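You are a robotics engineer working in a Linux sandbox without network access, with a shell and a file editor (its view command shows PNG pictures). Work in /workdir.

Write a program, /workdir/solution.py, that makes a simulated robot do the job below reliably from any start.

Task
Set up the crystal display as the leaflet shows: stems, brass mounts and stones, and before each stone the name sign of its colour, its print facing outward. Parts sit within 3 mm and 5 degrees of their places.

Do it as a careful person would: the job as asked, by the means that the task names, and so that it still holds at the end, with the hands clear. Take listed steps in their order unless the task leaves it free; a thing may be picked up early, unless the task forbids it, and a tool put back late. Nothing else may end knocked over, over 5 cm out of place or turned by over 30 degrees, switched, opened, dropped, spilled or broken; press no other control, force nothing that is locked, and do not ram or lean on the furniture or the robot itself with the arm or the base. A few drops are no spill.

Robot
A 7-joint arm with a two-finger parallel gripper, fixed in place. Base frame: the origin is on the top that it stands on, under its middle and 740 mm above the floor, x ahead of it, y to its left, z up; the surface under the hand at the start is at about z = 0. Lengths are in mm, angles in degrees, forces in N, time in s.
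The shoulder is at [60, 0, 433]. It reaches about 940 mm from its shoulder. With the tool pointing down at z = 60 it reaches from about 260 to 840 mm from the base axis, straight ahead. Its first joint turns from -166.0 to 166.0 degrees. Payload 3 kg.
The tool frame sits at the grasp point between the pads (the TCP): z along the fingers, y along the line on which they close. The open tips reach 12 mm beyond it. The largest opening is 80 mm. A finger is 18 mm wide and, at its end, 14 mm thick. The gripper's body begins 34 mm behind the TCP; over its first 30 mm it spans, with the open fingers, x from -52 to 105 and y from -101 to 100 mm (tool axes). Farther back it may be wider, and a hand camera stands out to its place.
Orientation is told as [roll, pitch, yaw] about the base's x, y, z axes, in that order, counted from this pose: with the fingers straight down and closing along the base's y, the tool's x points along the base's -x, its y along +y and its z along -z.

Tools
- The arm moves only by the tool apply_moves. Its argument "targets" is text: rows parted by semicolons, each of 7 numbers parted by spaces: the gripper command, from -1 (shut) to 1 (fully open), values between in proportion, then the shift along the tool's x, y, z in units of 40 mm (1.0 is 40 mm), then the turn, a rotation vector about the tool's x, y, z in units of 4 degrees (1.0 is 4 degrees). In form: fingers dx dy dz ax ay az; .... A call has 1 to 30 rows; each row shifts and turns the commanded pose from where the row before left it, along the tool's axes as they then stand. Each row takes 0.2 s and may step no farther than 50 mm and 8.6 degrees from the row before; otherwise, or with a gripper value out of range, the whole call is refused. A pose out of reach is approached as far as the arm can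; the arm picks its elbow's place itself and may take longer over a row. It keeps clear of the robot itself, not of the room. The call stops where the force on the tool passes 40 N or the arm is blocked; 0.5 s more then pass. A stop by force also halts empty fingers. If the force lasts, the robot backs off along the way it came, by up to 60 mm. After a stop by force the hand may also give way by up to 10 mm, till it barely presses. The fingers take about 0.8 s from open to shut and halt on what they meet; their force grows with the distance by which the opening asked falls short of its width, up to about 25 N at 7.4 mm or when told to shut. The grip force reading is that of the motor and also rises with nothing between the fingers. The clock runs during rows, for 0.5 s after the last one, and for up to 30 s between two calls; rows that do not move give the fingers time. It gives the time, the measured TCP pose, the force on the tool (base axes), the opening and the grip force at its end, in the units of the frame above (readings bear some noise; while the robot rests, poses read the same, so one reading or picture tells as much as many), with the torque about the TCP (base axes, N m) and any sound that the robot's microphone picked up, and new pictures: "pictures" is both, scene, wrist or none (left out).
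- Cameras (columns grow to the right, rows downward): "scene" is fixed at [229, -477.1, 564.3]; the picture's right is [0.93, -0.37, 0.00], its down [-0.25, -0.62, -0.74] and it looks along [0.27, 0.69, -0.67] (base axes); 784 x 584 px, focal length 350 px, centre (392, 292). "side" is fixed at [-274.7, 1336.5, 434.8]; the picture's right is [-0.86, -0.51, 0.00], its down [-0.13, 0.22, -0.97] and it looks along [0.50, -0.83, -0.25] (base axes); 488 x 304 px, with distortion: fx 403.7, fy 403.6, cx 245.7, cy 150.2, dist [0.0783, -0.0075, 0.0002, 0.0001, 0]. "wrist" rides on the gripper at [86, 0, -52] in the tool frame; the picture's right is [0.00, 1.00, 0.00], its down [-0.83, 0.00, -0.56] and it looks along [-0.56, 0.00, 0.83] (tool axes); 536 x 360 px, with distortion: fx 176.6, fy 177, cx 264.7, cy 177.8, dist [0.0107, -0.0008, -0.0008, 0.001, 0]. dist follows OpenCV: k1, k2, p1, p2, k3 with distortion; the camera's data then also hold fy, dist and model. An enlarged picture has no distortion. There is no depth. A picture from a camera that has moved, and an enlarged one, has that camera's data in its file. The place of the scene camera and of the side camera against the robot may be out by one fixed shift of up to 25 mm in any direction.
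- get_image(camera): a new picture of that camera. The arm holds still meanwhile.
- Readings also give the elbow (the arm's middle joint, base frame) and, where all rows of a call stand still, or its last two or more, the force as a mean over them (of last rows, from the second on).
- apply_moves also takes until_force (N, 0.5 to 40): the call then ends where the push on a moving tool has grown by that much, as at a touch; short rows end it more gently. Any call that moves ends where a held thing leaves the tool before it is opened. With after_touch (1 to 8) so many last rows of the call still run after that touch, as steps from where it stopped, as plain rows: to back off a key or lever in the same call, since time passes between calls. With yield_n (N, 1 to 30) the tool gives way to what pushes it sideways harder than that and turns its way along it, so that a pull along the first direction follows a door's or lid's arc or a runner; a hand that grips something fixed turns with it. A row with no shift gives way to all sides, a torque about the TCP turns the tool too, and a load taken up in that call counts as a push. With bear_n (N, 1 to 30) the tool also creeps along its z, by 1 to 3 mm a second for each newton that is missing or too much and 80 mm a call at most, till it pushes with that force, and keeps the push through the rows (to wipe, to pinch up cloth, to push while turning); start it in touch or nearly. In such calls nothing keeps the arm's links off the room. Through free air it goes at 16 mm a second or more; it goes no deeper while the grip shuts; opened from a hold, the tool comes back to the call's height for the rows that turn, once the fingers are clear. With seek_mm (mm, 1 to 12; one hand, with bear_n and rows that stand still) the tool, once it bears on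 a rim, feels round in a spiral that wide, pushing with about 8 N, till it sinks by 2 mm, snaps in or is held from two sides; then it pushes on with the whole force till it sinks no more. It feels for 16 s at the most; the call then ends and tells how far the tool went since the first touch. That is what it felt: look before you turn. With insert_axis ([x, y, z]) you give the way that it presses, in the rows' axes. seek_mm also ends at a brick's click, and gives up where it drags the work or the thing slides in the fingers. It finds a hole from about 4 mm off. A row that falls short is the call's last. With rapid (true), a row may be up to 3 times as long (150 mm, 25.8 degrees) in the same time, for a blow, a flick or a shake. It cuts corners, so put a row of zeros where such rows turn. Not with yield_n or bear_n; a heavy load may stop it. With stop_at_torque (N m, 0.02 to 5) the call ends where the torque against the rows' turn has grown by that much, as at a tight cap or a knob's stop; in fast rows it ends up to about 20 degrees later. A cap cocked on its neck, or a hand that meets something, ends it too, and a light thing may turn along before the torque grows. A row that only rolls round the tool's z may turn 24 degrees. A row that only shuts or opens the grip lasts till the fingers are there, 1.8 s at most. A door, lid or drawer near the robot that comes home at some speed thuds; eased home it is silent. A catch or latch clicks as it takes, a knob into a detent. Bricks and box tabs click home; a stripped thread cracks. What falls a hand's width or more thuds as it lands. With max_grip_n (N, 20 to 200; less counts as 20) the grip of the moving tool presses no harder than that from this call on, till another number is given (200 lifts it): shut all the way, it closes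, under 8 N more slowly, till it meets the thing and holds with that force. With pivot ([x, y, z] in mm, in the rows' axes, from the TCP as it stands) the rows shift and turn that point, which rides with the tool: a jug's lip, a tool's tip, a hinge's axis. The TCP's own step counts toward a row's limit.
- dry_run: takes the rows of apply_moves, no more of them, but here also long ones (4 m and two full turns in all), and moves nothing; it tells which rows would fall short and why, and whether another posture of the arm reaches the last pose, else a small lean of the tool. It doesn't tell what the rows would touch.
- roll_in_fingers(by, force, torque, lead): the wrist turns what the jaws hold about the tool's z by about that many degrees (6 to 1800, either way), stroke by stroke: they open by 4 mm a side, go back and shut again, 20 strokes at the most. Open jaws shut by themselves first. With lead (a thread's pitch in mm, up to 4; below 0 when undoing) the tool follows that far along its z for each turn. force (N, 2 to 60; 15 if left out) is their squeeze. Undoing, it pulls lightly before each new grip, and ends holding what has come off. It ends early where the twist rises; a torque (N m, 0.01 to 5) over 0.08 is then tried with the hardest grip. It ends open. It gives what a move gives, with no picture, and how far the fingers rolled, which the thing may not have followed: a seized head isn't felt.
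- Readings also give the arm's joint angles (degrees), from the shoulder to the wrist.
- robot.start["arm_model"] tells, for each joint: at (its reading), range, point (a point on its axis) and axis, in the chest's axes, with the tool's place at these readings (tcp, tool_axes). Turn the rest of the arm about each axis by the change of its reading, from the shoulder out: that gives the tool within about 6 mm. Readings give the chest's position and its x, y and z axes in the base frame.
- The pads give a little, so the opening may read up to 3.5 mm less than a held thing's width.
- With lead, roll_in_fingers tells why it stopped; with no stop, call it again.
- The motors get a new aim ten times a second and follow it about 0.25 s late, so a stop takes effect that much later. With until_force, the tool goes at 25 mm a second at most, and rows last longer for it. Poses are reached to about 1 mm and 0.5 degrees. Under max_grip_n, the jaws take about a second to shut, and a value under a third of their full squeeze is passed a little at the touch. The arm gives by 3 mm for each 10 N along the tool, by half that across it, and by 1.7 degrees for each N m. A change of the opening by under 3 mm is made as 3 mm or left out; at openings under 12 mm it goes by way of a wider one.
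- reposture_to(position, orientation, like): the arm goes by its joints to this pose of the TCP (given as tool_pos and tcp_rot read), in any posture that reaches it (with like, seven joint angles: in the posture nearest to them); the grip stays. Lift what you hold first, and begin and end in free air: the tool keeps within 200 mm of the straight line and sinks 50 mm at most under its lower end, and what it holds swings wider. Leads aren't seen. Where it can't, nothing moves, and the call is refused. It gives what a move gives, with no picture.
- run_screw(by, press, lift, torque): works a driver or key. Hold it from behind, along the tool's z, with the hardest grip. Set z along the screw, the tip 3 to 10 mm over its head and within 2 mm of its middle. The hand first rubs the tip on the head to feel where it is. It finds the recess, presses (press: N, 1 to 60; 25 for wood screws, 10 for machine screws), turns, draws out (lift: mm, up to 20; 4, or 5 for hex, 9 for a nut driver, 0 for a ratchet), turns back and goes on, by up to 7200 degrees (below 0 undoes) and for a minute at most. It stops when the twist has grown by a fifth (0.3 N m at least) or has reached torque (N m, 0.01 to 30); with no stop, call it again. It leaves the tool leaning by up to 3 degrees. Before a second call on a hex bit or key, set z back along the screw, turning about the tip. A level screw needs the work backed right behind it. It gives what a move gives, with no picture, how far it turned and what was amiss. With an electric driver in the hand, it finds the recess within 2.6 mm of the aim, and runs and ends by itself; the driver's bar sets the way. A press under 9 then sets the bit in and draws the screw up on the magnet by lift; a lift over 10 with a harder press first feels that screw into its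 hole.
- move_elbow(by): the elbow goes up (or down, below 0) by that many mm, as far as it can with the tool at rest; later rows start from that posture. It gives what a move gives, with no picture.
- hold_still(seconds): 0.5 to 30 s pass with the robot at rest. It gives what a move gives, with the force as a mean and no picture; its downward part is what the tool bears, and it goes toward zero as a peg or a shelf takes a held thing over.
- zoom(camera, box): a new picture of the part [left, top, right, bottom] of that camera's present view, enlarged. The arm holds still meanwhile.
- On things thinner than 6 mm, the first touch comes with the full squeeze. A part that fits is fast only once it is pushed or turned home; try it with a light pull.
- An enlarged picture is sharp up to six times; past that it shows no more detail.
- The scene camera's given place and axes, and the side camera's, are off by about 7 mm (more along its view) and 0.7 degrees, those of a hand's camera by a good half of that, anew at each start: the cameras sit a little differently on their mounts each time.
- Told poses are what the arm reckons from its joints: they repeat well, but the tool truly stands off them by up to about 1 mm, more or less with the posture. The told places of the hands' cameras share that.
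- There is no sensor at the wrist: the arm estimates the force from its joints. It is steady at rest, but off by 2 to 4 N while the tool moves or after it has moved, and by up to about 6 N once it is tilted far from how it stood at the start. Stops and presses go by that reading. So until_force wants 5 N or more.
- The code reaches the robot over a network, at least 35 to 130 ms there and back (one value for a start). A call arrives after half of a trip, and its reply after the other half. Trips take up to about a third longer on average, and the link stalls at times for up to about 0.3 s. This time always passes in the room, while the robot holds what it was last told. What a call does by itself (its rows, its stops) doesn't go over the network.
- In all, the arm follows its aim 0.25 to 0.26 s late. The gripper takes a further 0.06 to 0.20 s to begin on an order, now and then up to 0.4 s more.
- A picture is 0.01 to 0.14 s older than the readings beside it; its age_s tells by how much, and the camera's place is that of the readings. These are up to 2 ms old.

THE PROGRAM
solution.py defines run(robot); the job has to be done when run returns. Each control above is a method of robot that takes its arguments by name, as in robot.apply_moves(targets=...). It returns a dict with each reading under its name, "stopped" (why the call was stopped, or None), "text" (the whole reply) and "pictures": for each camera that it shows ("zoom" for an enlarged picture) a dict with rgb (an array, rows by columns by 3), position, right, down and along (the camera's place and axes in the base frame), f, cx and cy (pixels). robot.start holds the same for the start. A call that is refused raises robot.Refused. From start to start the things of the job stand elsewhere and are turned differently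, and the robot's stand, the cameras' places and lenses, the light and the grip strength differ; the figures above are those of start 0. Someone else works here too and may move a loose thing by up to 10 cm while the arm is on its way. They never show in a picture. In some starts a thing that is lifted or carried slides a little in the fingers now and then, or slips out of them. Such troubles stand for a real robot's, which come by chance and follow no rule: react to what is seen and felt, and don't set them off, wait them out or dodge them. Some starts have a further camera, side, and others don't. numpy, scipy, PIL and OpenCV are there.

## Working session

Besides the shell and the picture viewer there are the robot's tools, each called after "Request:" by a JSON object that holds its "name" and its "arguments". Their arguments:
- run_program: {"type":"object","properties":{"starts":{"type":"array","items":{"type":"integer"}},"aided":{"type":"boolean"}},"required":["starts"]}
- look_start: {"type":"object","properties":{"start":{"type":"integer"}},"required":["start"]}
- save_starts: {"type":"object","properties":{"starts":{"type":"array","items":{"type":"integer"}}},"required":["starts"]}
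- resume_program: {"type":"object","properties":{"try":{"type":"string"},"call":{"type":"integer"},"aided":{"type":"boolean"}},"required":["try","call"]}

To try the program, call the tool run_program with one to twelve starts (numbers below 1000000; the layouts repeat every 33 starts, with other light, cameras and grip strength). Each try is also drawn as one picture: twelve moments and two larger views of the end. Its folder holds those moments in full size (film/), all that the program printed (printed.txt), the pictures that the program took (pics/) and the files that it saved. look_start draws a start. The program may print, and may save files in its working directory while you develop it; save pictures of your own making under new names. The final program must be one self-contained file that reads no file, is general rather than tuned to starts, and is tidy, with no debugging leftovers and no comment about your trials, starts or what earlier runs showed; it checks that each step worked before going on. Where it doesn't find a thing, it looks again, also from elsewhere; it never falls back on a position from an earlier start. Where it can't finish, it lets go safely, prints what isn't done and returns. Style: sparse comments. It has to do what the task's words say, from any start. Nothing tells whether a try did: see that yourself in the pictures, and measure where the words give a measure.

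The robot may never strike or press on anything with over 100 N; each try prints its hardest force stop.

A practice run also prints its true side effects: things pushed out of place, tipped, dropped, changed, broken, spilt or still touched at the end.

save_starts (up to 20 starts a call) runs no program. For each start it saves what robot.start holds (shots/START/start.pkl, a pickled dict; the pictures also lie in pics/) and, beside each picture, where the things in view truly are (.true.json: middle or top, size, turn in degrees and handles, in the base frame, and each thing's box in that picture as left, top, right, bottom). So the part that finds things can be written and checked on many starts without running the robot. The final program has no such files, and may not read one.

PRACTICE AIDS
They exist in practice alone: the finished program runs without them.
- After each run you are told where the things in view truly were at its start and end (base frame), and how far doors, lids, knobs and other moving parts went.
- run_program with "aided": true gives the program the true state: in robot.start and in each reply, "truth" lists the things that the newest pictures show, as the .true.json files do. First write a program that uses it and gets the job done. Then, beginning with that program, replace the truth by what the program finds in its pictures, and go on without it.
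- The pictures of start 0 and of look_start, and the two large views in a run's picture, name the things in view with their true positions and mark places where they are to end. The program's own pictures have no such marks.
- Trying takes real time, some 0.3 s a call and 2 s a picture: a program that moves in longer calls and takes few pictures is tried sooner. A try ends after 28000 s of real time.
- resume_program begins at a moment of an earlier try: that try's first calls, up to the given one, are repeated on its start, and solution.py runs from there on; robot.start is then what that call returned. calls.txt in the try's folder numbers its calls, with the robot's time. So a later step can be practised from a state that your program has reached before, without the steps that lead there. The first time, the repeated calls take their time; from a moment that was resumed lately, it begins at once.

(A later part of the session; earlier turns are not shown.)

```bash
cd /workdir && cat src/90_run.py src/60_arm.py
```

```text
# ---------------------------------------------------------------- the job

class Place:
    """A seat of the display, with the part that belongs into it."""

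    def __init__(self, kind, colour, seat, below=None):
        self.kind, self.colour, self.seat, self.below = kind, colour, seat, below
        self.part = None


def places_of(design):
    """Signs, stems, mounts and stones; within each step the order leaves the hand most room."""
    signs = [Place(SIGN, colour, pose((SLOT_X, y, BASE_TOP - SIGN.depth))) for (colour, _), y in zip(design, PLACES)]
    stems = [Place(STEMS[n], None, pose((HOLE_X, y, BASE_TOP - STEMS[n].depth))) for (_, n), y in zip(design, PLACES)]
    mounts = [Place(MOUNT, None, pose((0, 0, p.kind.shape.height - MOUNT.depth)), p) for p in stems]
    stones = [Place(STONES[c], c, pose((0, 0, MOUNT.shape.height - STONES[c].depth)), p)
              for (c, _), p in zip(design, mounts)]
    rising = np.argsort([n for _, n in design], kind='stable')
    return ([signs[k] for k in (2, 0, 4, 1, 3)] + [stems[k] for k in rising[::-1]]
            + [mounts[k] for k in rising] + [stones[k] for k in rising])


class Builder(Handler):
    """Builds the display, clearing the way and mending mishaps as it goes."""

    places = ()

    def holder(self, place):
        return place.below.part if place.below else self.scene.base

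    def spare(self, kind, colour):
        used = [p.part for p in self.places]
        return [p for p in self.scene.parts if p.kind is kind and p.colour == colour and p not in used]

    def clearings(self, part):
        """Two roomy spots on the mat within easy reach."""
        pts = mat_grid(self.scene.table, 0, 25.0, 70).reshape(-1, 3)
        room, spots = roominess(self.scene, part, pts), []
        for k in np.argsort(0.04 * np.linalg.norm(pts - part.middle, axis=1) - room)[:300]:
            if len(spots) < 2 and room[k] > 45 and all(np.linalg.norm(pts[k] - s) > 120 for s in spots):
                spots.append(pts[k])
        return spots

    def parking(self, part):
        """Holders and seats where a part can be stood up in between, the roomiest first."""
        scene = self.scene
        rack, seats = {'sign': (scene.sign_rack, SIGN_SEATS), 'stem': (scene.stem_rack, STEM_SEATS)}.get(
            part.kind.name, (None, None))
        if not rack:
            return [(None, upright(*s, yaw)) for s in self.clearings(part) for yaw in (0, 25)]
        others = [b for p in scene.parts for b in p.blocks]
        seats = [s for s in seats if min(b.distance(apply(rack.T @ s, 28 * Z)) for b in others) > 12]
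        seats.sort(key=lambda s: abs(np.linalg.norm((rack.T @ s)[:2, 3]) - 480))
        return [(rack, s @ upright(0, 0, 0, t)) for s in seats for t in (0, 180)[:1 + (rack is scene.sign_rack)]]

    def bedding(self, part, leans):
        """Poses a little over the clearings in which a part can be let go to lie there."""
        beds = []
        for R, spot, yaw in itertools.product(leans, self.clearings(part), self.rng.permutation(every(45))):
            T = upright(*spot, yaw) @ pose(R=R) @ pose(-part.shape.middle)
            beds.append((None, shifted(T, (14 - apply(T, part.shape.points)[:, 2].min()) * Z)))
        return beds

    def move(self, part, plan, holder, seat):
        self.take(part, plan)
        self.vacate(part)
        self.put(holder, seat)
        return True

    def vacate(self, part):
        for place in self.places:
            if place.part and place.part.rests_on(part):
                place.part = None

    def park(self, part, options, onward=None):
        """Sets a part down at the first option that it can be taken to and where the onward test holds."""
        for holder, seat in options:
            plan = self.plan(part, holder, seat)
            with self.scene.supposing({part: (holder, seat)}):
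                good = plan and (not onward or onward())
            if good:
                return self.move(part, plan, holder, seat)
        return False

    def rescue(self, part, onward):
        """Stands up a part that has fallen, or else brings it to where that is easier."""
        beds = self.bedding(part, [part.T[:3, :3] if lean_of(part.T) < 125 else turn(Y, 95)])
        return (self.park(part, self.parking(part), onward) or self.park(part, self.parking(part))
                or self.park(part, beds[:8], onward) or self.park(part, beds)
                or (not part.holder and self.push(part)))

    def dig_out(self, part, onward=None):
        """Parks a part, or else the nearest one that may be in the way."""
        parts = self.scene.parts
        near = [p for p in parts if p is not part and np.linalg.norm(p.middle - part.middle) < 140
                and (not p.holder or part.fallen) and not any(q.holder is p for q in parts)]
        near.sort(key=lambda p: np.linalg.norm(p.middle - part.middle) + 100 * bool(p.holder))
        return (self.park(part, self.parking(part), onward) or any(self.park(p, self.parking(p)) for p in near)
                or (not part.holder and self.push(part)))

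    def make_room(self):
        """Moves those loose parts beforehand that signs and stems would shut in."""
        scene = self.scene
        for part in [p for p in scene.parts if not p.holder and scene.base.blocks[0].distance(p.middle) < 110]:
            for _ in range(3):
                with scene.supposing(self.furnished()):
                    spots = self.parking(part)[:2]
                    free = any(plan and plan.cost < 7.5 for plan in (self.plan(part, *s) for s in spots))
                if free or part not in scene.parts or not self.attempt(self.dig_out, part):
                    break

    def furnished(self):
        """Signs and stems as they will stand in the base."""
        moves = {}
        for place in self.places:
            spare = [p for p in self.spare(place.kind, place.colour) if p not in moves]
            if spare and not place.below and not place.part:
                moves[spare[0]] = self.scene.base, place.seat
        return moves

    def shift_for(self, holder, works):
        """A sign to pull at and a small shift of its holder after which the test holds."""
        scene = self.scene
        handles = sorted((p for p in scene.parts if p.holder is holder and p.kind is SIGN),
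                         key=lambda p: np.linalg.norm(p.local[:2, 3]))
        others = [b for t in scene.things + scene.parts if t.root is not holder for b in t.blocks] + STAND[1:2]
        rim = balls_of(holder.shape, holder.T)
        away = unit((holder.middle - SHOULDER) * [1, 1, 0])
        for length, heading in itertools.product((30, 44), (0, 30, -30, 60, -60, 90, -90, 120, -120, 150, -150, 180)):
            shift = length * turn(Z, heading) @ away
            if hand_gaps([pose(shift * part) for part in (0.5, 1)], rim, others).min() > 5:
                with scene.supposing({holder: shifted(holder.T, shift)}):
                    good = works()
                handle = good and next((h for h in handles if self.plan_drag(h, shift)), None)
                if handle:
                    return handle, shift
        return None, None

    def reach_sign(self, part, place):
        """Makes way for a sign that can't go straight into its slot."""
        scene = self.scene

        def direct():
            return self.plan(part, scene.base, place.seat)

        if self.park(part, self.parking(part), direct):
            return True
        for holder in (scene.sign_rack, scene.base):
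            if not holder.origin:
                handle, shift = self.shift_for(holder, direct)
                if handle:
                    holder.origin = [holder.T]
                    self.drag(handle, shift)
                    return True
        return self.dig_out(part, direct)

    def restore_base(self):
        base = self.scene.base
        for _ in range(3):
            shift = (base.origin[0] - base.T)[:3, 3] * [1, 1, 0]
            handles = sorted((p for p in self.scene.parts if p.holder is base and p.kind is SIGN),
                             key=lambda p: abs(p.local[1, 3]))
            handle = next((h for h in handles if np.linalg.norm(shift) > 1 and self.plan_drag(h, shift)), None)
            if handle:
                self.drag(handle, shift + 0.5 * unit(shift))

    def fill(self, place):
        """One move toward filling a place; tells whether any could be made."""
        holder, part = self.holder(place), self.part
        if not part:
            return self.fetch(place, holder)
        if part.kind is not place.kind or part.colour != place.colour or part.trials > 1:
            return self.set_down()
        self.put(holder, place.seat)
        place.part = part
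        return True

    def fetch(self, place, holder):
        """Takes up a part for a place, a fallen one first, or else makes way for that."""
        def direct():
            return self.plan(part, holder, place.seat)

        parts = self.spare(place.kind, place.colour)
        if not parts:
            return self.search(place.kind, place.colour)
        parts.sort(key=lambda p: (p.holder is not holder, not p.fallen, p.root is self.scene.base,
                                  np.linalg.norm(p.middle - holder.middle)))
        for part in parts:
            plan = direct()
            if plan:
                self.take(part, plan)
                return True
            if part.fallen and self.rescue(part, direct):
                return True
        for part in parts:
            if self.reach_sign(part, place) if part.kind is SIGN and not part.fallen else self.dig_out(part, direct):
                return True
        return False

    def set_down(self):
        """Frees the hand: stands the part up somewhere or, failing that, lays it on the mat."""
        part = self.part
        part.T = self.arm.T @ self.held
        leans = [turn(Y, tilt) @ DOWN @ self.held[:3, :3] for tilt in (0, -25, 25, -45, 45)]
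        leans.sort(key=lambda R: abs(lean_of(R) - 90))
        for holder, seat in self.parking(part) * (part.trials < 3) + self.bedding(part, leans):
            if self.target(part, holder, seat).visit(self.grip, self.held, self.arm.q):
                self.put(holder, seat)
                return True
        return False

    def attempt(self, action, *args):
        """Runs a step; after a mishap it corrects the scene and tells that another try is worth it."""
        going = True
        try:
            going = action(*args)
        except Trouble as trouble:
            print('Trouble:', trouble)
            if isinstance(trouble, Mishap):
                self.vacate(trouble.part)
            if isinstance(trouble, Missing):
                self.forget(trouble.part)
        self.recover()
        return going

    def complete(self, places):
        """Fills the places of one step, coming back to those that did not work at first."""
        for _ in range(3):
            for place in places:
                for _ in range(12):
                    if place.part or not self.holder(place) or not self.attempt(self.fill, place):
                        break

    def build(self):
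        self.places = places_of(self.take_stock())
        signs, *steps = [self.places[k:k + len(PLACES)] for k in range(0, len(self.places), len(PLACES))]
        self.make_room()
        signs.sort(key=self.urgency)
        for again in range(3):
            self.complete(signs)
            if self.scene.base.origin and not again:
                self.attempt(self.restore_base)
            for places in steps:
                self.complete(places)
            self.attempt(self.inspect)
            if all(place.part for place in self.places):
                return

    def urgency(self, place):
        """Signs go first if they are shut in or are best gripped by their ends; the middle one leads."""
        plans = [self.plan(p, self.scene.base, place.seat) for p in self.spare(SIGN, place.colour)]
        if not any(plans):
            return 1
        return 2 * (plans[0].grip.width < 20 and place.seat[1, 3] != 0)

    def inspect(self):
        """Checks every sign and the top of every column."""
        tops = [p.part for p in self.places if p.part and not any(q.below is p and q.part for q in self.places)]
        base = self.scene.base
        for y in (-90, 0, 90):
            near = [p for p in tops if abs((inv(base.T) @ p.T)[1, 3] - y) < 50]
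            if near:
                view = self.see(np.concatenate([p.points for p in near] + [apply(base.T, ring(70, 0, 8, 0, y))]), 260,
                                along(base.T[:3, :3] @ [1, 0, -1.2], 30))
                self.check_seat(base, view)
                for part in near:
                    if not self.sits(part, view):
                        self.attempt(self.examine, part)

    def finish(self):
        if self.part:
            self.attempt(self.set_down)
        self.arm.slide(shifted(self.arm.T, max(0, 320 - self.arm.T[2, 3]) * Z), until_force=10)
        for place in self.places:
            if not place.part:
                print('Not done:', Thing(place.kind.shape, place.seat, place.kind, place.colour))


def run(robot):
    builder = Builder(robot)
    try:
        builder.build()
    except Trouble as trouble:
        print('Not done:', trouble)
    builder.finish()


# ---------------------------------------------------------------- driving the arm

FINEST = 0.19


class Arm:
    """The robot's controls in terms of poses, with its latest readings."""

    def __init__(self, robot):
        self.robot = robot
        self.grip = 1.0
        self.error = np.eye(4)
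        self.read(robot.start)

    def read(self, reply):
        self.reply = reply
        R = Rotation.from_euler('xyz', reply['tcp_rot'], degrees=True).as_matrix() @ DOWN
        self.T = pose(reply['tool_pos'], R)
        self.q = np.array(reply['joint angles'], float)
        self.opening = float(reply['gripper_width'])
        self.force = np.array(reply['ft_force'], float)
        self.stopped = reply['stopped']

    def rows(self, start, goal, step, rest=0):
        shift, spin = goal[:3, 3] - start[:3, 3], rotvec(start[:3, :3].T @ goal[:3, :3])
        count = int(np.clip(np.ceil(max(np.linalg.norm(shift) / step, np.linalg.norm(spin) / 6)), 1, 30 - rest))
        rows = [np.r_[self.grip, (start[:3, :3] @ turn(spin, k / count)).T @ shift / count / 40, spin / count / 4]
                for k in range(count)]
        rows += [np.r_[self.grip, np.zeros(6)]] * rest
        return ';'.join(' '.join('%.5f' % v for v in row) for row in rows)

    def miss(self, goal):
        return np.linalg.norm(goal[:3, 3] - self.T[:3, 3])

    def slide(self, goal, step=20.0, rest=0, **options):
        """Moves the tool in a straight line; tells whether it went unhindered."""
        self.read(self.robot.apply_moves(targets=self.rows(self.T, goal, step, rest), **options))
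        return not self.stopped and self.miss(goal) < 3

    def settle(self, goal, within=0.35, tries=5):
        """Corrects the small sideways miss that a move leaves."""
        for _ in range(tries):
            miss = (goal - self.T)[:3, 3]
            if np.hypot(*miss[:2]) < within:
                return
            self.slide(pose(self.T[:3, 3] + miss * [0.7, 0.7, 0.5], goal[:3, :3]))

    def open_to(self, width):
        self.grip = float(np.clip(width / 40 - 1, -1, 1))
        self.slide(self.T, rest=2)

    def hop(self, q):
        T = tool_pose(q)
        angles = Rotation.from_matrix(T[:3, :3] @ DOWN.T).as_euler('xyz', degrees=True)
        try:
            self.read(self.robot.reposture_to(position=T[:3, 3].tolist(), orientation=angles.tolist(),
                                              like=q.tolist()))
        except self.robot.Refused:
            for step in np.linspace(self.q, q, int(abs(q - self.q).max() / 8) + 2)[1:]:
                if not self.slide(tool_pose(step)):
                    return False
        return not self.stopped and self.miss(T) < 6

    def look(self, around=None, border=1.15):
        """A wrist picture, enlarged to the given points if there are any."""
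        if around is None:
            picture = self.robot.get_image(camera='wrist')['pictures']['wrist']
        else:
            lens = self.robot.start['pictures']['wrist']
            size = np.array(lens['rgb'].shape[1::-1], float)
            c = apply(inv(self.T @ CAMERA @ self.error), around)
            uv = np.clip(c[:, :2] / np.maximum(c[:, 2:], 1) * lens['f'] + [lens['cx'], lens['cy']], 0, size)
            least = max(1 / 6, FINEST * lens['f'] / np.linalg.norm(c, axis=1).min())
            half = size / 2 * min(max((np.ptp(uv, axis=0) * border / size).max(), least), 0.99)
            middle = np.clip((uv.min(0) + uv.max(0)) / 2, half, size - half)
            frame_box = np.r_[middle - half, middle + half].round(1).tolist()
            picture = self.robot.zoom(camera='wrist', box=frame_box)['pictures']['zoom']
        return View(picture, self.T, self.opening).mount(self.error)
```

```bash
cd /workdir && cat src/55_grasp.py src/50_plan.py
```

```text
# ---------------------------------------------------------------- choosing grasps

HOVER = 22.0


def for_hand(blocks):
    """The robot holds its hand a little off its own stand."""
    return [b.grown(8) if b is PLATE else b for b in blocks]


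def shortfall(gap, enough):
    return np.maximum(0, 1 - gap / enough) ** 2


def within_reach(poses):
    wrist = poses[:, :3, 3] - 207 * poses[:, :3, 2]
    return np.linalg.norm(wrist - SHOULDER, axis=1) < 810


class Visit(NamedTuple):
    """How the tool takes or sets down a part; both ways lead from that spot out into free air."""
    cost: float
    turn: float
    at: np.ndarray
    empty: list
    loaded: list
    q_empty: np.ndarray
    q_loaded: np.ndarray


class Site:
    """A pose at which a part is taken or set down, among the things around it."""

    def __init__(self, scene, part, T, rise, margin, seat=None, avoid=()):
        self.kind, self.T, self.rise, self.margin, self.seat, self.avoid = part.kind, T, rise, margin, seat, avoid
        self.solid = scene.blocks(part) + scene.room
        self.blocks, self.low = for_hand(self.solid), [scene.low]
        self.own = [b.moved(T) for b in part.shape.blocks]
        self.turned = np.array([T @ upright(0, 0, 0, t) for t in part.kind.turns])

    def drop(self, grip):
        return 0.0 if self.seat is None else grip.drop

    def screen(self, grip, helds):
        """Tool poses for each hold and each turn of the part, and what they cost the hand alone."""
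        poses = (self.turned @ np.linalg.inv(helds)[:, None]).reshape(-1, 4, 4)
        poses[:, 2, 3] += self.drop(grip)
        tilt = np.degrees(np.arccos(np.clip(-poses[:, 2, 2], -1, 1)))
        costs = np.where((tilt < 72) & (abs(poses[:, 2, 1]) < 0.35) & within_reach(poses), (tilt / 42) ** 2, np.inf)
        costs += 6 * abs(poses[:, 2, 1])
        for T in self.avoid:
            costs[(abs(poses - T)[:, :3] < [0.2, 0.2, 0.2, 20]).all((1, 2))] += 4
        for balls, blocks, least, price in (
                (finger_balls(grip.width + 2 * self.margin), self.blocks, 0.8, lambda gap: 2 * shortfall(gap, 5)),
                (HAND_BALLS, self.blocks, 2.5, lambda gap: 3 * shortfall(gap, 10) + shortfall(gap, 30)),
                (HAND_BALLS, self.own * (self.seat is None), 1.5, lambda gap: 0)):
            i = np.isfinite(costs)
            gap = hand_gaps(poses[i], balls, blocks)
            costs[i] += np.where(gap > least, price(gap), np.inf)
        return poses.reshape(len(helds), -1, 4, 4), costs.reshape(len(helds), -1)

    def leg(self, start, way, balls, load, blocks):
        """The end of a straight way out into free air, its least clearance and its length."""
        steps = np.arange(0, 230, 10.0)
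        poses = np.array([shifted(start, way * s) for s in steps])
        gap, free = hand_gaps(poses, balls, blocks), hand_gaps(poses, balls, self.low)
        if load is not None:
            gap = np.minimum(gap, hand_gaps(poses, load, self.solid))
            free = np.minimum(free, hand_gaps(poses, load, self.low))
        passable = np.minimum.accumulate(gap) > 0.8
        k = np.argmax(np.minimum(np.minimum(gap, free), 22) * (steps > 10) - 0.03 * steps - 99 * ~passable)
        price = steps[k] / 300 + 2 * shortfall(min(gap[k], free[k]), 20) + 2 * shortfall(gap[:k + 1].min(), 6)
        return poses[k], price if passable[k] and gap[k] > 6 else np.inf

    def hidden(self, tool, held):
        """How much of the seat the camera can't see from a tool pose."""
        pts = self.seat + ring(12, 0, 8)
        eye = (tool @ CAMERA)[:3, 3]
        blocks = [b.moved(tool @ held) for b in self.kind.shape.blocks] + [b.grown(-1) for b in self.solid]
        return np.any([b.hides(eye, pts) for b in blocks], 0).mean()

    def ways(self, at, held, grip):
        spread, shut = hand_balls(grip.width + 2 * self.margin), hand_balls(grip.width)
        pts = apply(held, self.kind.shape.points)
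        depth = -pts[abs(pts[:, 0]) < max(abs(pts[:, 0]).min() + 1, 30), 2].min()
        back = shifted(at, -max(depth + 20, 12) * at[:3, 2])
        risen = shifted(at, (self.rise - self.drop(grip)) * Z)
        if min(hand_gaps(np.linspace(at, back, 6), spread, self.blocks).min(),
               hand_gaps(np.linspace(at, risen, 6), shut, self.blocks).min()) < 0.8:
            return None
        cost, paths = 0.0, []
        for start, balls, load, blocks in ((back, spread, None, self.blocks + self.own),
                                           (risen, shut, balls_of(self.kind.shape, held), self.blocks)):
            options = []
            for way in (Z, -at[:3, 2], unit(Z - at[:3, 2]))[:1 + 2 * (at[2, 2] > -0.995)]:
                end, price = self.leg(start, way, balls, load, blocks)
                if load is not None and self.seat is not None:
                    price += 3 * min(self.hidden(T, held) for T in (start, end)) ** 2
                options.append((price, [start, end]))
            price, path = min(options, key=lambda o: o[0])
            cost, paths = cost + price, paths + [path]
        return (cost, paths) if cost < np.inf else None

    def visit(self, grip, held, start=None, limit=np.inf):
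        """The best way to hold the part here, with the part at the pose held in the tool."""
        (poses,), (costs,) = self.screen(grip, held[None])
        ranked = []
        for i in np.nonzero(costs < limit)[0]:
            found = best_postures([poses[i]], self.solid, start)
            if found:
                ranked.append((costs[i] + found[0][0], i))
        best, tried = None, 0
        for floor, i in sorted(ranked):
            if floor > (best.cost if best else limit) or tried == 4:
                break
            ways = self.ways(poses[i], held, grip)
            if not ways:
                continue
            price, (empty, loaded) = ways
            chain = [poses[i]] + empty + empty[:1] + [poses[i]] + loaded
            for effort, trail in best_postures(chain, self.solid, start):
                tried += 1
                if not best or costs[i] + price + effort < best.cost:
                    best = Visit(costs[i] + price + effort, self.kind.turns[i], poses[i], empty, loaded,
                                 trail[2], trail[-1])
        return best

    def hold(self, grip, tilt):
        """The part's pose in the tool, which keeps its fingertips off the top that the part lies on."""
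        held, lean = grip.held(tilt), lean_of(self.T)
        if lean < 30:
            return held
        slant = np.radians(np.sign(tilt) * (abs(tilt) - lean))
        up = np.array([np.sin(slant), 0, -np.cos(slant)])
        above = apply(self.T, grip.spot)[2] - apply(self.T, self.kind.shape.points)[:, 2].min()
        sunk = (apply(held, grip.spot) - [[9, 0, 12], [-9, 0, 12]]) @ up
        return shifted(held, -up * max(0.0, sunk.max() + 1.5 - above))


class Transfer(NamedTuple):
    cost: float
    grip: Grip
    held: np.ndarray
    take: Visit
    leave: Visit


def plan_transfer(source, target, start=None, patience=25):
    """The best grasp that serves at both sites; the awkward ones are tried only if the plain ones serve badly."""
    best, tilts = None, np.arange(-175, 180, 5)
    tilts = tilts[(abs(abs(tilts) - lean_of(source.T)) < 72) & (abs(abs(tilts) - lean_of(target.T)) < 72)]
    for plain in (True, False):
        options = []
        for grip in source.kind.grips:
            some = tilts[((tilts % 10 == 0) & (grip.cost < 2)) == plain]
            if len(some) and not (best and grip.cost > best.cost - 1.5):
                helds = np.array([source.hold(grip, tilt) for tilt in some])
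                first, second = (site.screen(grip, helds)[1].min(1) for site in (source, target))
                options += [(grip.cost + a + b, b, grip, held) for a, b, held in zip(first, second, helds)
                            if a + b < np.inf]
        for floor, rest, grip, held in sorted(options, key=lambda o: o[0])[:patience * (1 if plain else 3)]:
            limit = best.cost - grip.cost - 0.4 if best else np.inf
            if best and floor > best.cost - 1.2:
                break
            take = source.visit(grip, held, start, limit - rest - 0.4)
            leave = take and target.visit(grip, held, take.q_loaded, limit - take.cost)
            if leave and (not best or grip.cost + take.cost + leave.cost < best.cost):
                best = Transfer(grip.cost + take.cost + leave.cost, grip, held, take, leave)
        if best and best.cost < 5.5:
            break
    return best


def roominess(scene, part, pts):
    """How free and how easy to reach some spots on the mat are."""
    blocks = scene.blocks(part) + [b.grown(25) for b in scene.base.blocks]
    room = np.min([b.distance(pts * [1, 1, 0] + z * Z) for b in blocks for z in (15, 85)], 0)
    reach = abs(np.linalg.norm(pts[:, :2] - SHOULDER[:2], axis=1) - 470)
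    return np.where(scene.on_mat(pts, 70), np.minimum(room, 130), -90) - 0.5 * np.maximum(reach - 90, 0)


def plan_push(scene, part, start, rng, count=8000):
    """Joints to begin at and the tool poses of a stroke by which shut fingers sweep a part into the open."""
    solid, balls, load = scene.blocks(part) + scene.room, hand_balls(0), balls_of(part.shape, part.T)
    blocks, steps = for_hand(solid), np.arange(0, 121, 10.0)
    ways = about_z(rng.uniform(0, 2 * np.pi, count))[:, :, 0]
    tilts = np.radians(rng.choice([0, 0, 20, -20, 35], count))
    poses = np.tile(np.eye(4), (count, 1, 1))
    poses[:, :3, :3] = (about_z(rng.uniform(0, 2 * np.pi, count))
                        @ Rotation.from_rotvec(np.outer(tilts, Y)).as_matrix() @ DOWN)
    poses[:, :3, 3] = rng.choice(load[:, :3], count) - 22 * ways + rng.uniform(-10, 10, (count, 3))
    poses[:, 2, 3] = part.points[:, 2].min() + 1.5 + 12 * np.cos(tilts) + 9 * abs(np.sin(tilts))

    def moved(T, shifts):
        return [shifted(T, s) for s in shifts]

    i = np.nonzero(hand_gaps(poses, finger_balls(0), part.blocks) > 2)[0]
    i = i[hand_gaps([shifted(poses[k], 10 * ways[k]) for k in i], finger_balls(0), part.blocks) < -2]
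    options = []
    for k in i[hand_gaps(poses[i], balls, blocks + part.blocks) > 1.2][:250]:
        T, shifts = poses[k], np.outer(steps, ways[k])
        free = ((hand_gaps(moved(T, shifts), balls, blocks) > 1.2)
                & (hand_gaps(moved(pose(2 * Z), shifts), load, solid) > -1.5))
        merits = np.where(np.minimum.accumulate(free) & (steps > 20), roominess(scene, part, part.middle + shifts)
                          + 0.1 * steps - abs(np.cross(ways[k], part.middle - T[:3, 3])[2]), -np.inf)
        options.append((merits.max() - 10 * abs(tilts[k]), T, shifted(T, shifts[merits.argmax()])))
    for merit, first, last in sorted(options, key=lambda o: -o[0])[:40]:
        lifts = np.outer(steps[:9], Z)
        if merit > -np.inf and min(hand_gaps(moved(first, lifts), balls, blocks + part.blocks).min(),
                                   hand_gaps(moved(last, lifts), balls, blocks).min()) > 1.2:
            stroke = [shifted(first, lifts[-1]), first, last, shifted(last, lifts[-1])]
            for _, trail in best_postures(stroke[::-1], solid, start):
                return trail[-1], stroke
    return None, None


def plan_view(scene, pts, distance, start, balls, wish):
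    """A posture from which the camera sees some points from about that far; wish prices the line of sight."""
    middle, blocks = pts.mean(0), scene.blocks() + scene.room
    options = []
    for yaw, tilt, scale in itertools.product(every(30), (-30, -10, 10, 30), (1, 1.35, 1.8)):
        R = turn(Z, yaw) @ turn(Y, tilt) @ DOWN
        for slant in (38, 20):
            sight = R @ turn(Y, -slant) @ Z
            T = pose(middle - sight * distance * scale - R @ CAMERA[:3, 3], R)
            options.append((wish(sight) + 3 * (scale - 1) + 0.4 * (slant < 30), T))
    poses = np.array([T for _, T in options])
    fine = within_reach(poses) & (hand_gaps(poses, balls, for_hand(blocks) + [scene.low]) > 22)
    best = np.inf, None
    for cost, T in sorted((o for o, ok in zip(options, fine) if ok), key=lambda o: o[0]):
        if cost > best[0] - 0.3:
            break
        eye = (T @ CAMERA)[:3, 3]
        cost += 8 * np.any([b.grown(-1).hides(eye, pts) for b in blocks], 0).mean()
        if cost < best[0] - 0.3:
            for effort, trail in best_postures([T], blocks, start):
                best = min(best, (cost + effort, trail[0]), key=lambda b: b[0])
    return best[1]


def along(way, within=15):
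    return lambda sight: (angle(sight, way) / within) ** 2


def unlike(sights):
    return lambda sight: (angle(sight, -Z) / 50) ** 2 + 12 * sum(shortfall(angle(sight, s), 55) for s in sights)


def facing(normal):
    return lambda sight: 25 * shortfall(-sight @ normal, 0.6) + (angle(sight, -Z) / 90) ** 2


# ---------------------------------------------------------------- keeping clear

# Balls (x, y, z, radius) that cover the arm, by link, and the hand, in the tool's frame.
ARM_BALLS = {
    2: [(0, 0, -200, 62), (0, 0, -130, 60), (0, 0, -70, 60)],
    3: [(0, 0, -55, 60), (0, 0, 55, 60), (-50, 50, 0, 60)],
    4: [(0, 0, -280, 60), (0, 10, -220, 60), (0, 55, -165, 45), (0, 78, -115, 38), (0, 82, -65, 40),
        (0, 60, 0, 60), (0, 90, 0, 46)],
    5: [(0, 0, 8, 52), (44, 0, 5, 50), (88, 40, 0, 48), (88, -10, 0, 47)],
}
HAND_BALLS = np.array(
    [(x, y, -45, 11) for x in (-9, 0, 9) for y in np.linspace(-91, 91, 15)]
    + [(0, y, z, 21) for y in np.linspace(-83, 83, 9) for z in (-62, -82)]
    + [(-41, y, z, 13.5) for y in (-7, 7) for z in (-52, -68)]
    + [(88, -6, -61, 19), (88, 6, -61, 19), (58, 0, -77, 11), (40, 0, -84, 11), (0, 0, -96, 32), (0, 0, -125, 46),
       (0, 0, -155, 45), (0, -66, -122, 25), (0, 60, -118, 16), (0, 90, -105, 14)], float)
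FINGER_BALLS = np.array([(x, y, z, 5) for x in (-4.5, 4.5) for y in (5, 9.5) for z in (7.5, -2)]
                        + [(0, 11, -12, 9.5), (0, 15, -24, 11.5)], float)
ARM_LINK = np.concatenate([[k] * len(b) for k, b in ARM_BALLS.items()])
ARM_SPOT = np.concatenate([np.array(b, float) for b in ARM_BALLS.values()])
FAR = 60.0


def finger_balls(opening):
    one = FINGER_BALLS + [0, opening / 2, 0, 0]
    return np.r_[one, one * [1, -1, 1, 1]]


def hand_balls(opening):
    return np.r_[HAND_BALLS, finger_balls(opening)]


def balls_of(shape, T):
    """Balls that fill a shape."""
    balls = []
    for block in shape.blocks:
        r = min(block.half.min(), 7.0)
        steps = [np.linspace(r - h, h - r, int(np.ceil((h - r) / 4)) + 1) for h in block.half]
        pts = np.stack(np.meshgrid(*steps), -1).reshape(-1, 3)
        if block.round:
            pts = np.concatenate([ring(block.half[0] - r, z, 12 if block.half[0] > r else 1) for z in steps[2]])
        balls.append(np.c_[apply(T @ block.T, pts), np.full(len(pts), r)])
    return np.concatenate(balls)


def gaps(pts, radii, blocks):
    """Least distance of each set of balls (n, balls, 3) from the blocks, up to FAR."""
    least = np.full(len(pts), FAR)
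    if not len(pts):
        return least
    middle = pts.mean(1)
    size = (np.linalg.norm(pts - middle[:, None], axis=-1) + radii).max(1)
    for block in blocks:
        near = block.distance(middle) - size < least
        if near.any():
            least[near] = np.minimum(least[near], (block.distance(pts[near]) - radii).min(1))
    return least


def carried(balls, origins, axes):
    return balls[:, :3] @ axes.transpose(0, 2, 1) + origins[:, None]


def hand_gaps(poses, balls, blocks):
    poses = np.reshape(poses, (-1, 4, 4))
    return gaps(carried(balls, poses[:, :3, 3], poses[:, :3, :3]), balls[:, 3], blocks)


def segment_gaps(pts, radii, a, b, radius):
    run = (b - a)[:, None]
    part = np.clip(((pts - a[:, None]) * run).sum(-1) / (run ** 2).sum(-1), 0, 1)
    return (np.linalg.norm(pts - a[:, None] - part[..., None] * run, axis=-1) - radii).min(1) - radius


def arm_gaps(q, blocks):
    """Clearance of the arm's links from the blocks, and of wrist and hand from the arm."""
    p, R = link_frames(q)
    pts = p[:, ARM_LINK] + np.einsum('nbij,bj->nbi', R[:, ARM_LINK], ARM_SPOT[:, :3])
    least = gaps(pts, ARM_SPOT[:, 3], blocks)
    big = HAND_BALLS[HAND_BALLS[:, 3] > 13]
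    hand = carried(big, p[:, 6], R[:, 6])
    ends = np.concatenate([pts[:, -7:], hand], 1)
    radii = np.r_[ARM_SPOT[-7:, 3], big[:, 3]]
    across = 65 * R[:, 1, :, 2]
    for a, b, radius in ((p[:, 0] - 200 * Z, p[:, 0], 66), (p[:, 0] - across, p[:, 0] + across, 78),
                         (p[:, 0], p[:, 2], 66)):
        least = np.minimum(least, segment_gaps(ends, radii, a, b, radius))
    return np.minimum(least, segment_gaps(hand, big[:, 3], p[:, 4] - 120 * R[:, 4, :, 2], p[:, 3], 55))


def posture_costs(q):
    room = joint_room(q)
    return ((np.maximum(0, 1 - room / [25, 25, 25, 12, 25, 25, 25]) ** 2).sum(1) * 3
            + (q[:, 2] / 110) ** 2 + (q[:, 4] / 110) ** 2 + (q[:, 4] / 120) ** 6
            + (np.maximum(0, abs(q[:, 0]) - 100) / 50) ** 2)


def best_postures(poses, blocks, start=None, count=1):
    """Postures for the last of a row of nearby tool poses from which the others can be tracked.

    Each comes as (cost, joints at every pose)."""
    q = postures(poses[0])
    q = q[joint_room(q).min(1) > 2.5]
    if not len(q):
        return []
    q = q[np.argsort(posture_costs(q))[:70]]
    cost, trail = np.zeros(len(q)), np.zeros((len(q), 0, 7))
    for k, T in enumerate(poses):
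        miss = 0
        if k:
            q, miss = track(q, T)
        gap = arm_gaps(q, blocks)
        keep = (miss < 0.5) & (joint_room(q).min(1) > 2.5) & (gap > 8)
        if not keep.any():
            return []
        cost = np.maximum(cost, posture_costs(q) + 2 * np.maximum(0, 1 - gap / 40) ** 2)[keep]
        q, trail = q[keep], np.concatenate([trail, q[:, None]], 1)[keep]
    cost = cost + (abs(trail[:, -1] - trail[:, 0]).max(1) / 50) ** 2
    if start is not None:
        cost = cost + abs(q - start) @ [1, 1, 1, 1, 1, 1, 0.5] / 400
    picks = []
    for i in np.argsort(cost):
        if len(picks) < count and all(abs(q[i] - t[-1]).max() > 30 for _, t in picks):
            picks.append((cost[i], trail[i]))
    return picks


class Router:
    """Finds ways through joint space that keep arm, hand and load off the blocks."""

    def __init__(self, balls, blocks, below):
        self.balls, self.blocks = balls, blocks + below
        self.rng = np.random.default_rng(1)

    def gaps(self, q):
        p, R = link_frames(q)
        hand = gaps(carried(self.balls, p[:, 6], R[:, 6]), self.balls[:, 3], self.blocks)
        lean = R[:, 6, 2, 2]
        return np.where(lean > 0.3, -1, np.minimum(hand, arm_gaps(q, self.blocks)))

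    def clear(self, a, b):
        q = np.linspace(a, b, int(abs(b - a) @ [0.9, 0.9, 0.7, 0.7, 0.3, 0.3, 0.15]) + 3)
        need = np.full(len(q), self.margin)
        for end, gap in self.ends:
            need = np.minimum(need, gap - 1.5 + 0.6 * abs(q - end).max(1))
        return all((self.gaps(q[k::4]) >= need[k::4]).all() for k in (2, 0, 1, 3) if k < len(q))

    def lifted(self, q, height):
        T = tool_pose(q)
        for z in np.arange(T[2, 3] + 40, height + 39, 40):
            T[2, 3] = z
            inward = T[:3, 3] - SHOULDER
            T[:2, 3] += unit(inward[:2]) * np.clip(400 - np.hypot(*inward[:2]), -1, 1) * 12
            higher, miss = track(q, T)
            if miss[0] < 30:
                q = np.clip(higher[0], JOINT_MIN + 3, JOINT_MAX - 3)
        return q

    def route(self, start, goal):
        self.ends = [(q, self.gaps(q)[0]) for q in (start, goal)]
        for self.margin in (22.0, 12.0):
            for height in (0, 130, 190, 250, 320, 400):
                way = [start, self.lifted(start, height), self.lifted(goal, height), goal]
                if all(self.clear(a, b) for a, b in zip(way, way[1:])):
                    return self.shortened(way)
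            way = self.explore(start, goal)
            if way:
                return self.shortened(way)
        return None

    def explore(self, start, goal):
        trees = [[(start, None)], [(goal, None)]]
        for k in range(260):
            mix = self.rng.uniform()
            aim = mix * start + (1 - mix) * goal + self.rng.normal(0, 1, 7) * [25, 25, 25, 25, 30, 30, 20]
            aim = np.clip(aim, JOINT_MIN + 5, JOINT_MAX - 5)
            tips = []
            for tree in trees[::1 if k % 2 else -1]:
                node = min(tree, key=lambda n: abs(n[0] - aim).sum())
                reach = min(1, (400 if tips else 30) / max(abs(aim - node[0]).max(), 1e-6))
                aim = node[0] + reach * (aim - node[0])
                if not self.clear(node[0], aim):
                    break
                tree.append((aim, node))
                tips.append(tree[-1])
            if len(tips) == 2:
                halves = [[], []]
                for half, node in zip(halves, tips[::1 if k % 2 else -1]):
                    while node:
                        half.append(node[0])
                        node = node[1]
                return halves[0][::-1] + halves[1][1:]
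        return None

    def shortened(self, way):
        short, i = [way[0]], 0
        while i < len(way) - 1:
            i = next(j for j in range(len(way) - 1, i, -1) if j == i + 1 or self.clear(way[i], way[j]))
            if abs(way[i] - short[-1]).max() > 1e-6:
                short.append(way[i])
        return short
```

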